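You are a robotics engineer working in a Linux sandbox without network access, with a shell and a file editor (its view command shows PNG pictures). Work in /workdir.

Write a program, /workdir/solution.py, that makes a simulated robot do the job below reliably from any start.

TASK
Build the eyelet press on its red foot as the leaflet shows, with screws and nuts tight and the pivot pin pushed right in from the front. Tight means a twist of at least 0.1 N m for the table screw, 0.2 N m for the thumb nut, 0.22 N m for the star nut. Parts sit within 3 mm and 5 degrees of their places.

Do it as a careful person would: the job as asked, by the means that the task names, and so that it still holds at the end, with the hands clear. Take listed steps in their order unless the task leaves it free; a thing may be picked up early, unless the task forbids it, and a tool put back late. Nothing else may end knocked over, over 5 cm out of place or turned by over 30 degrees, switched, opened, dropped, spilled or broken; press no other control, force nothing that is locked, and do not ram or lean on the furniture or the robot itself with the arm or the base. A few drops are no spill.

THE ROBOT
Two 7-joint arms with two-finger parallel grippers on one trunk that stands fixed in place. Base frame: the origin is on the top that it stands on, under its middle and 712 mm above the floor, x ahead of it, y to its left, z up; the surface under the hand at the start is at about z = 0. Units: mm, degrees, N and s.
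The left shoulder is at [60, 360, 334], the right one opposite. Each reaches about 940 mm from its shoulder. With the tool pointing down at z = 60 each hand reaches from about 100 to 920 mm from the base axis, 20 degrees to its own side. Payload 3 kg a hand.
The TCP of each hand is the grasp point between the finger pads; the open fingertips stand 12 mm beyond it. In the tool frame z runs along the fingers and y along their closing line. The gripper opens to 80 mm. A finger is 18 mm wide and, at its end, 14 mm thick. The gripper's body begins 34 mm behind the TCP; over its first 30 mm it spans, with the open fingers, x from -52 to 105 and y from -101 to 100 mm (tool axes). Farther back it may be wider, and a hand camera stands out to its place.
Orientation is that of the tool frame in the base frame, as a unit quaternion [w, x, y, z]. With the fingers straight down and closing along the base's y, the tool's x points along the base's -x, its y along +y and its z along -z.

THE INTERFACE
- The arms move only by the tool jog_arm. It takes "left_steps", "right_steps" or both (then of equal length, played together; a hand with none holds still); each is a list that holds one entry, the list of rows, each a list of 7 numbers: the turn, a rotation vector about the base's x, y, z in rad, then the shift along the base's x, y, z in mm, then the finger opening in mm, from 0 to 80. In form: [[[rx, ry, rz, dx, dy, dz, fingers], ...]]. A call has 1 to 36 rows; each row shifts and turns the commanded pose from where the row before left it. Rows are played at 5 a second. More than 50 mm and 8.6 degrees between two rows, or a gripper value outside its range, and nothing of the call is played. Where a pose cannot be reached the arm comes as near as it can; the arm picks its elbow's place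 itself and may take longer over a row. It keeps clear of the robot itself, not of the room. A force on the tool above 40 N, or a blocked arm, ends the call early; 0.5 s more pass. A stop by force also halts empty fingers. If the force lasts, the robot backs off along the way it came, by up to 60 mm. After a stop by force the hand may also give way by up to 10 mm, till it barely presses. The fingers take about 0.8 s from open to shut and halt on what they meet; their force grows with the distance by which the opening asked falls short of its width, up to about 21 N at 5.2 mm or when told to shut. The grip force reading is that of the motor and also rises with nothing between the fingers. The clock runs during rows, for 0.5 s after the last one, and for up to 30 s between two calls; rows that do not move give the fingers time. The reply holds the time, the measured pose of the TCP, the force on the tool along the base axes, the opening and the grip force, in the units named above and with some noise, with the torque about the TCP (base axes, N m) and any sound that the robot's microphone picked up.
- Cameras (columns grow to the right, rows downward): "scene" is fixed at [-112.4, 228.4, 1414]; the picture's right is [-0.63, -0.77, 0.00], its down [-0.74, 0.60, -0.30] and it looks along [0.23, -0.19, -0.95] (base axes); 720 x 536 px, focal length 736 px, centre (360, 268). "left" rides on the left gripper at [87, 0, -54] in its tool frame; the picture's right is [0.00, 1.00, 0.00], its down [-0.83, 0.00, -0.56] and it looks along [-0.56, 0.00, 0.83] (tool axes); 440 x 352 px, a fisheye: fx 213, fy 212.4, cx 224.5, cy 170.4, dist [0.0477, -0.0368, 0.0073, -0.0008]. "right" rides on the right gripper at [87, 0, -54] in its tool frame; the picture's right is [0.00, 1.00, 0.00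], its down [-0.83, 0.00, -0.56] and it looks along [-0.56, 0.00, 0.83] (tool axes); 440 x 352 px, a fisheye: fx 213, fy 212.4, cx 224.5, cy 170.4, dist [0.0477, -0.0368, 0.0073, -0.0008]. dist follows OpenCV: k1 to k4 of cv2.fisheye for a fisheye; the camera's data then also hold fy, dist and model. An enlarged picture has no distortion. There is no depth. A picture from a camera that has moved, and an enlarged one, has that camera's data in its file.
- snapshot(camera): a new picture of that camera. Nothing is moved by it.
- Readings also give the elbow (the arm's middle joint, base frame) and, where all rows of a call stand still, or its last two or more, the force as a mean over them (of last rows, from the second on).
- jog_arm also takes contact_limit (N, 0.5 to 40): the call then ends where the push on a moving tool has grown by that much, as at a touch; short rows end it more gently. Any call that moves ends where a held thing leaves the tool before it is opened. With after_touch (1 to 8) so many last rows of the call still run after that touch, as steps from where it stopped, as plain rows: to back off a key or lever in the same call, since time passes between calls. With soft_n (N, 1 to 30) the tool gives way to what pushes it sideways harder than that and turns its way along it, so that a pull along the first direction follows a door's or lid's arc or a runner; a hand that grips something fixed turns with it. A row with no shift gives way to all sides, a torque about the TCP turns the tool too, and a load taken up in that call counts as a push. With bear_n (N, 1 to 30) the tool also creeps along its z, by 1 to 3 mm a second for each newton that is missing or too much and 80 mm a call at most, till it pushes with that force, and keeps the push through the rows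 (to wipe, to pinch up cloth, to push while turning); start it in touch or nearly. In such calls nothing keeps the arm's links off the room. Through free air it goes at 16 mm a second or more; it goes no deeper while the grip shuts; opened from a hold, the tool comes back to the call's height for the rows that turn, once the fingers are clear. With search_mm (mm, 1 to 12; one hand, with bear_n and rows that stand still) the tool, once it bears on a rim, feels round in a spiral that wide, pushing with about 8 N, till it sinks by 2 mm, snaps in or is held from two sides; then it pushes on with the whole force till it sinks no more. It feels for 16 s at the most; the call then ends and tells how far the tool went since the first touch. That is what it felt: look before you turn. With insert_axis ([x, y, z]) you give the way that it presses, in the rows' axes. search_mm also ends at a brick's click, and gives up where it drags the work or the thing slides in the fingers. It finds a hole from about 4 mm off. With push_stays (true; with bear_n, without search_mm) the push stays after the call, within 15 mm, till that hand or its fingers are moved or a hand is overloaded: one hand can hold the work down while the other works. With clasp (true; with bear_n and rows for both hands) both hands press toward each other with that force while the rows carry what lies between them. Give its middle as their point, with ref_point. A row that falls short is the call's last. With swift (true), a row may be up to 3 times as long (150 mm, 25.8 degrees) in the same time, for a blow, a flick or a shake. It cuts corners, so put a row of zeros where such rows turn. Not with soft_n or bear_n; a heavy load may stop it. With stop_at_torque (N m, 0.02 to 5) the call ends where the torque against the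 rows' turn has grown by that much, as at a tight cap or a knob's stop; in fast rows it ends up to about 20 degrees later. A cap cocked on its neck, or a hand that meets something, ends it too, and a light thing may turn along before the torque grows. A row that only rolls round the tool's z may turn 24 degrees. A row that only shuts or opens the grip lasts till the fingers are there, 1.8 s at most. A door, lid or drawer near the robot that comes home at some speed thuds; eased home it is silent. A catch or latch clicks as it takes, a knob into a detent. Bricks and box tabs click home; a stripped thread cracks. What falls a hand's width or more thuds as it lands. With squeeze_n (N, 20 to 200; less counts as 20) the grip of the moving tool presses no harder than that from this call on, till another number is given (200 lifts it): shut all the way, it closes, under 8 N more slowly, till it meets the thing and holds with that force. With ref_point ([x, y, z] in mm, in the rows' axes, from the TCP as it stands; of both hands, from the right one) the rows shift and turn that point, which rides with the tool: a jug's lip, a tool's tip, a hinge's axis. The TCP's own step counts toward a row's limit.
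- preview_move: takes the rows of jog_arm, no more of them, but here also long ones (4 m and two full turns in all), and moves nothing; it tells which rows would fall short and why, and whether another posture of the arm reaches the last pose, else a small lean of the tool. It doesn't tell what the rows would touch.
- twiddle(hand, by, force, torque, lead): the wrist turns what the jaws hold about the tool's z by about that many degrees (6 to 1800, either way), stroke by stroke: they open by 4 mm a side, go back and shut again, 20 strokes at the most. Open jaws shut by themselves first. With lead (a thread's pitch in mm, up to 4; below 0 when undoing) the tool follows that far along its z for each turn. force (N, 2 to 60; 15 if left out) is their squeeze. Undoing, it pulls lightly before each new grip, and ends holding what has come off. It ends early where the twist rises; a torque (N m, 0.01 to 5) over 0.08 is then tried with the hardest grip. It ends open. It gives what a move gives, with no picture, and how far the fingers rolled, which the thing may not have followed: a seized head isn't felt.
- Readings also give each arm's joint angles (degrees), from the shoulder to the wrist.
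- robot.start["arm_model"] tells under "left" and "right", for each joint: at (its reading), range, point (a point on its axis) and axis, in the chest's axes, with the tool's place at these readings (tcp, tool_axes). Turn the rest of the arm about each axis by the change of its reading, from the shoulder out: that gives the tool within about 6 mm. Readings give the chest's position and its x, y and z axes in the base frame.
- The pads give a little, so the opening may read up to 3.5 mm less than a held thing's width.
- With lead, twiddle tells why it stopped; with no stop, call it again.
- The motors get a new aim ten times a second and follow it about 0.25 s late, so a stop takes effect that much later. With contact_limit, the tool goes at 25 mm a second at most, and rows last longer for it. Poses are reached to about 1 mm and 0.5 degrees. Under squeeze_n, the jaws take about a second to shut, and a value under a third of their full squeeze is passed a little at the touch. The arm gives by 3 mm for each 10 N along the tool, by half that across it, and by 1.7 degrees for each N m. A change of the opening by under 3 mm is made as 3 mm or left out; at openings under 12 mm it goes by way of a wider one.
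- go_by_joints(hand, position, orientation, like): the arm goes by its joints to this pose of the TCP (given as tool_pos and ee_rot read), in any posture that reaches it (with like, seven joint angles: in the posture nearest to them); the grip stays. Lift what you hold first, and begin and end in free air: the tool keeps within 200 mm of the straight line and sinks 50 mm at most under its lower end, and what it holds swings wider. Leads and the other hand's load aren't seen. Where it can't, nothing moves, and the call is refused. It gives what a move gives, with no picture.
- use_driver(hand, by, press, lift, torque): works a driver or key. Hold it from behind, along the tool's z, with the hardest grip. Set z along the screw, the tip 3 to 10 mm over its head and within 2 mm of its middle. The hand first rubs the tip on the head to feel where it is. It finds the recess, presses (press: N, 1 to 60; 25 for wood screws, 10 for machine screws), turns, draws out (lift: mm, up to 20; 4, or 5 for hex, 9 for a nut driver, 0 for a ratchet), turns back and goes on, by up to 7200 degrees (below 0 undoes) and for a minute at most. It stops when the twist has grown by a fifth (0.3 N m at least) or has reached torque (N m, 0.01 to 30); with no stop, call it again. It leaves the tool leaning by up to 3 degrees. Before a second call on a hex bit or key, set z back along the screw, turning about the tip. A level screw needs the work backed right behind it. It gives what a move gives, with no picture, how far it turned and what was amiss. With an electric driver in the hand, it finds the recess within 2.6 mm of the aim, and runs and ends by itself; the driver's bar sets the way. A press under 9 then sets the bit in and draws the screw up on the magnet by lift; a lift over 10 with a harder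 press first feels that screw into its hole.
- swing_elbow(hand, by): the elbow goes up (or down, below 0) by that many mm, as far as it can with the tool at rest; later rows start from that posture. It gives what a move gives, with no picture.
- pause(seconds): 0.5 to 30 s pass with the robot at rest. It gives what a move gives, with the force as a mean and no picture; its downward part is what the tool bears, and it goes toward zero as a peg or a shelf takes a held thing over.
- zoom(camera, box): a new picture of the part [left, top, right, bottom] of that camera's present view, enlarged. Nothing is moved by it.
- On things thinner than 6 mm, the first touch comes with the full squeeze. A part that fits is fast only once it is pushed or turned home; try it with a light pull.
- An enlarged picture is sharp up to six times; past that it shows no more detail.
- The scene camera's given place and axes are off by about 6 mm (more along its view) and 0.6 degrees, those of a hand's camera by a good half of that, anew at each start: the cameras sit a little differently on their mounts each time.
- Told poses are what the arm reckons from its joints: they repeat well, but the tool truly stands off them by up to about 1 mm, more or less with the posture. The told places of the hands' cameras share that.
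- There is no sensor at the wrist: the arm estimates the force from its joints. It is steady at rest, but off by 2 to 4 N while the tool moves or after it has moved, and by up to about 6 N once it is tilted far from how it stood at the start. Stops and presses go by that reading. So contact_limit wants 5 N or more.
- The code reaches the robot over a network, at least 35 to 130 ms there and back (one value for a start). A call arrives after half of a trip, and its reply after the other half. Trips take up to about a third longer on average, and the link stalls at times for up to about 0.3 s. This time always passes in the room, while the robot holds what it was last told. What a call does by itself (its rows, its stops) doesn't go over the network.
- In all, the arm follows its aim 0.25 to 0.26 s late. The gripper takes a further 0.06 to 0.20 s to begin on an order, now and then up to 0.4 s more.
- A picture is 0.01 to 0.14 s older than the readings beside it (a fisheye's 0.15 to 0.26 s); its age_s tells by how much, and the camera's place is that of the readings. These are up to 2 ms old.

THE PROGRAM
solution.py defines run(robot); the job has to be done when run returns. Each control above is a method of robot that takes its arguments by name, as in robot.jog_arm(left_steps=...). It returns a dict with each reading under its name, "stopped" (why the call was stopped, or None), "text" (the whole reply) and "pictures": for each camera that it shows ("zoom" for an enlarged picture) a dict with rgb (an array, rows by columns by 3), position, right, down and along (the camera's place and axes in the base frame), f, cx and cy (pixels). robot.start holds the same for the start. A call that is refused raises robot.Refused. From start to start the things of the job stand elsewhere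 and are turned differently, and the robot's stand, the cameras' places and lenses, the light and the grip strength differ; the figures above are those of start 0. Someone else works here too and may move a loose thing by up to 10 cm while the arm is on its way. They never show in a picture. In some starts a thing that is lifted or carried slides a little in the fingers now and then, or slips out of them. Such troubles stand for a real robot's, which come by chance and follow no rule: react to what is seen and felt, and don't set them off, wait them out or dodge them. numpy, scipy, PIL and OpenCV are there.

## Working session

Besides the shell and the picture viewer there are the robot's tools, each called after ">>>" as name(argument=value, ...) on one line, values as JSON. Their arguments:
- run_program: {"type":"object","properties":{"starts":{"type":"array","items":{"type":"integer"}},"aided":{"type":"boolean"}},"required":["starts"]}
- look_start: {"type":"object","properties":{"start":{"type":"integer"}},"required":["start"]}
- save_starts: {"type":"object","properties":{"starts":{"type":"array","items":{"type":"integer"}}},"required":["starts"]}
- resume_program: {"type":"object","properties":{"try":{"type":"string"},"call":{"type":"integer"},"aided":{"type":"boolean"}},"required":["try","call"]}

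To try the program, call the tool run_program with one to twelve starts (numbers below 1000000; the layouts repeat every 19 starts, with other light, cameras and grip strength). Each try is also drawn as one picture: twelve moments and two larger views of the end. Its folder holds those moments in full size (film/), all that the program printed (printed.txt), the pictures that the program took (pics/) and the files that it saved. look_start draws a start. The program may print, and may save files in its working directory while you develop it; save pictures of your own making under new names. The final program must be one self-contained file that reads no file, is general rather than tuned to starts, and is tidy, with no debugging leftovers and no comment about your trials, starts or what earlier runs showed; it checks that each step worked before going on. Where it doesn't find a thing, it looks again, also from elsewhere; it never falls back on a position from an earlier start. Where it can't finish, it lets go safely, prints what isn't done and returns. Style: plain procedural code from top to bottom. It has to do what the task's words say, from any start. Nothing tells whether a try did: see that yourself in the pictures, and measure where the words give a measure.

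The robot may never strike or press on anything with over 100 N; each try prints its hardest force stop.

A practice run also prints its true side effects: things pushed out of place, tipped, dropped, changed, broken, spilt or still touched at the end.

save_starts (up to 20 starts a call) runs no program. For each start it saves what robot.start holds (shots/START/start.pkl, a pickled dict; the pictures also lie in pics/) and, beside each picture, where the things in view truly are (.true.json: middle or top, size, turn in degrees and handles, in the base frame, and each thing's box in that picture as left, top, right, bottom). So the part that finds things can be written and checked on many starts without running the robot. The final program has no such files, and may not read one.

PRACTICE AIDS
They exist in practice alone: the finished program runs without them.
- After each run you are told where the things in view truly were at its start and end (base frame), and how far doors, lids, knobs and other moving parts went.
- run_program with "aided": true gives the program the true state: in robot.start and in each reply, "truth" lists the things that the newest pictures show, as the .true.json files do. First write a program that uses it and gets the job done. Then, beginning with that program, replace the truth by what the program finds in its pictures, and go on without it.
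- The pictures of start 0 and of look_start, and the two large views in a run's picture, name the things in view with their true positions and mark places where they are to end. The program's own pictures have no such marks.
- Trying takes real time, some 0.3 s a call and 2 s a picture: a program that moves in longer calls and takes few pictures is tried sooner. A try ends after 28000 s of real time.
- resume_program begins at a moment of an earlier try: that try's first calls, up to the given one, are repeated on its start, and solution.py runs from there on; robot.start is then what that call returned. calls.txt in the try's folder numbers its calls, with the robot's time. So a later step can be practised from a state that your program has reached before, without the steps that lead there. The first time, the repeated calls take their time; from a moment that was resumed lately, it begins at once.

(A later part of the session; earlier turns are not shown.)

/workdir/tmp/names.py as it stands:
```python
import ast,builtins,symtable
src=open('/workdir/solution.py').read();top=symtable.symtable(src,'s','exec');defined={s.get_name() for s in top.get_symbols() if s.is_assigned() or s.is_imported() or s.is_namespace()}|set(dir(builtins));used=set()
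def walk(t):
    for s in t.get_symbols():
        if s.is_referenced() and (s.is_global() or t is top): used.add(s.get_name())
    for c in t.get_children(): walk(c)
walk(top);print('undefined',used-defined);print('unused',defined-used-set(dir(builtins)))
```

View /workdir/tmp/a.png

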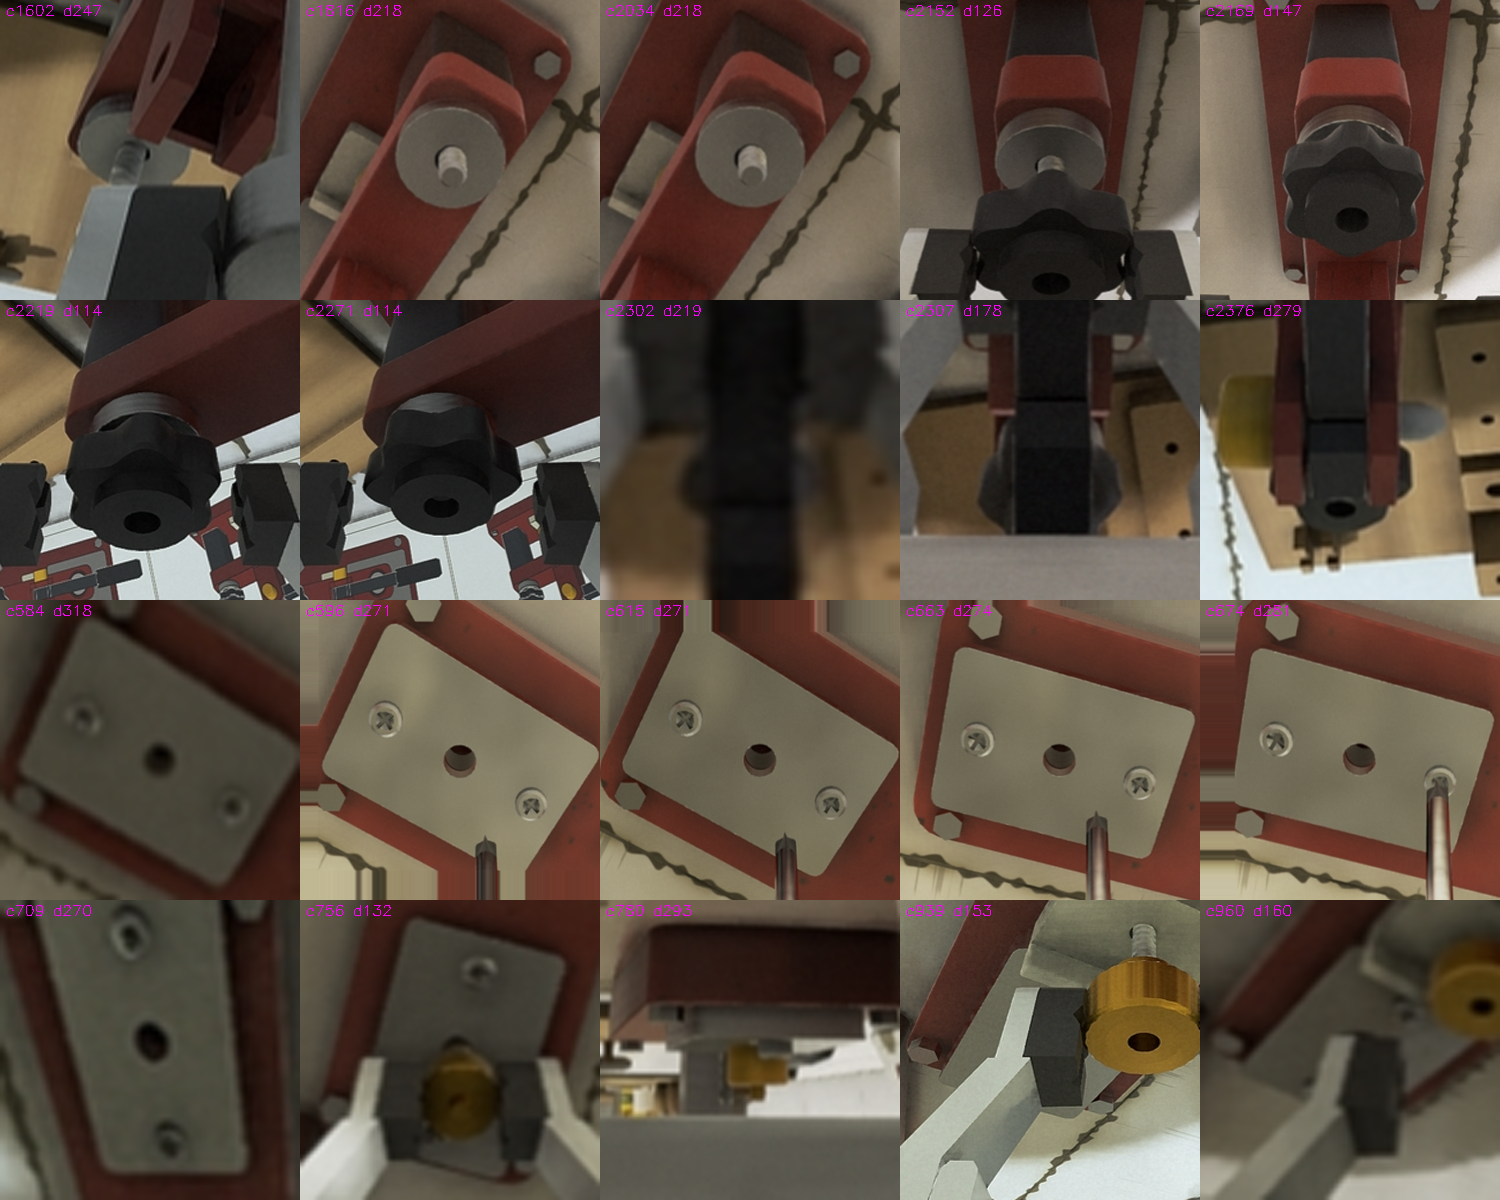

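```bash
cd /workdir && python tmp/names.py; grep -n "^import\|^from" solution.py; grep -niE "open\(|pickle|imread|imwrite|truth|CLOCK_CAP|debug|trial|layout [0-9]|start [0-9]|earlier run" solution.py; grep -n "print(" solution.py; cmp solution.py runs/076_start154/solution.py && cmp solution.py runs/078_start164/solution.py && echo "same file as in the last 11 tries"
```

```text
undefined set()
unused {'run'}
2:from itertools import combinations, product
4:import cv2
5:import numpy as np
6:from scipy.optimize import least_squares
7:from scipy.sparse.csgraph import dijkstra
8:from scipy.spatial import cKDTree
9:from scipy.spatial.transform import Rotation
2347:        print(f'{name} nut: tightened with {reached[-1]:.2f} N m')
2503:            print(f'{STEPS[index][1]}: {trouble}')
2513:            print(f'while clearing up: {trouble}')
2515:        print('not done:', STEPS[index][0].__name__.replace('_', ' '), STEPS[index][1])
same file as in the last 11 tries
```

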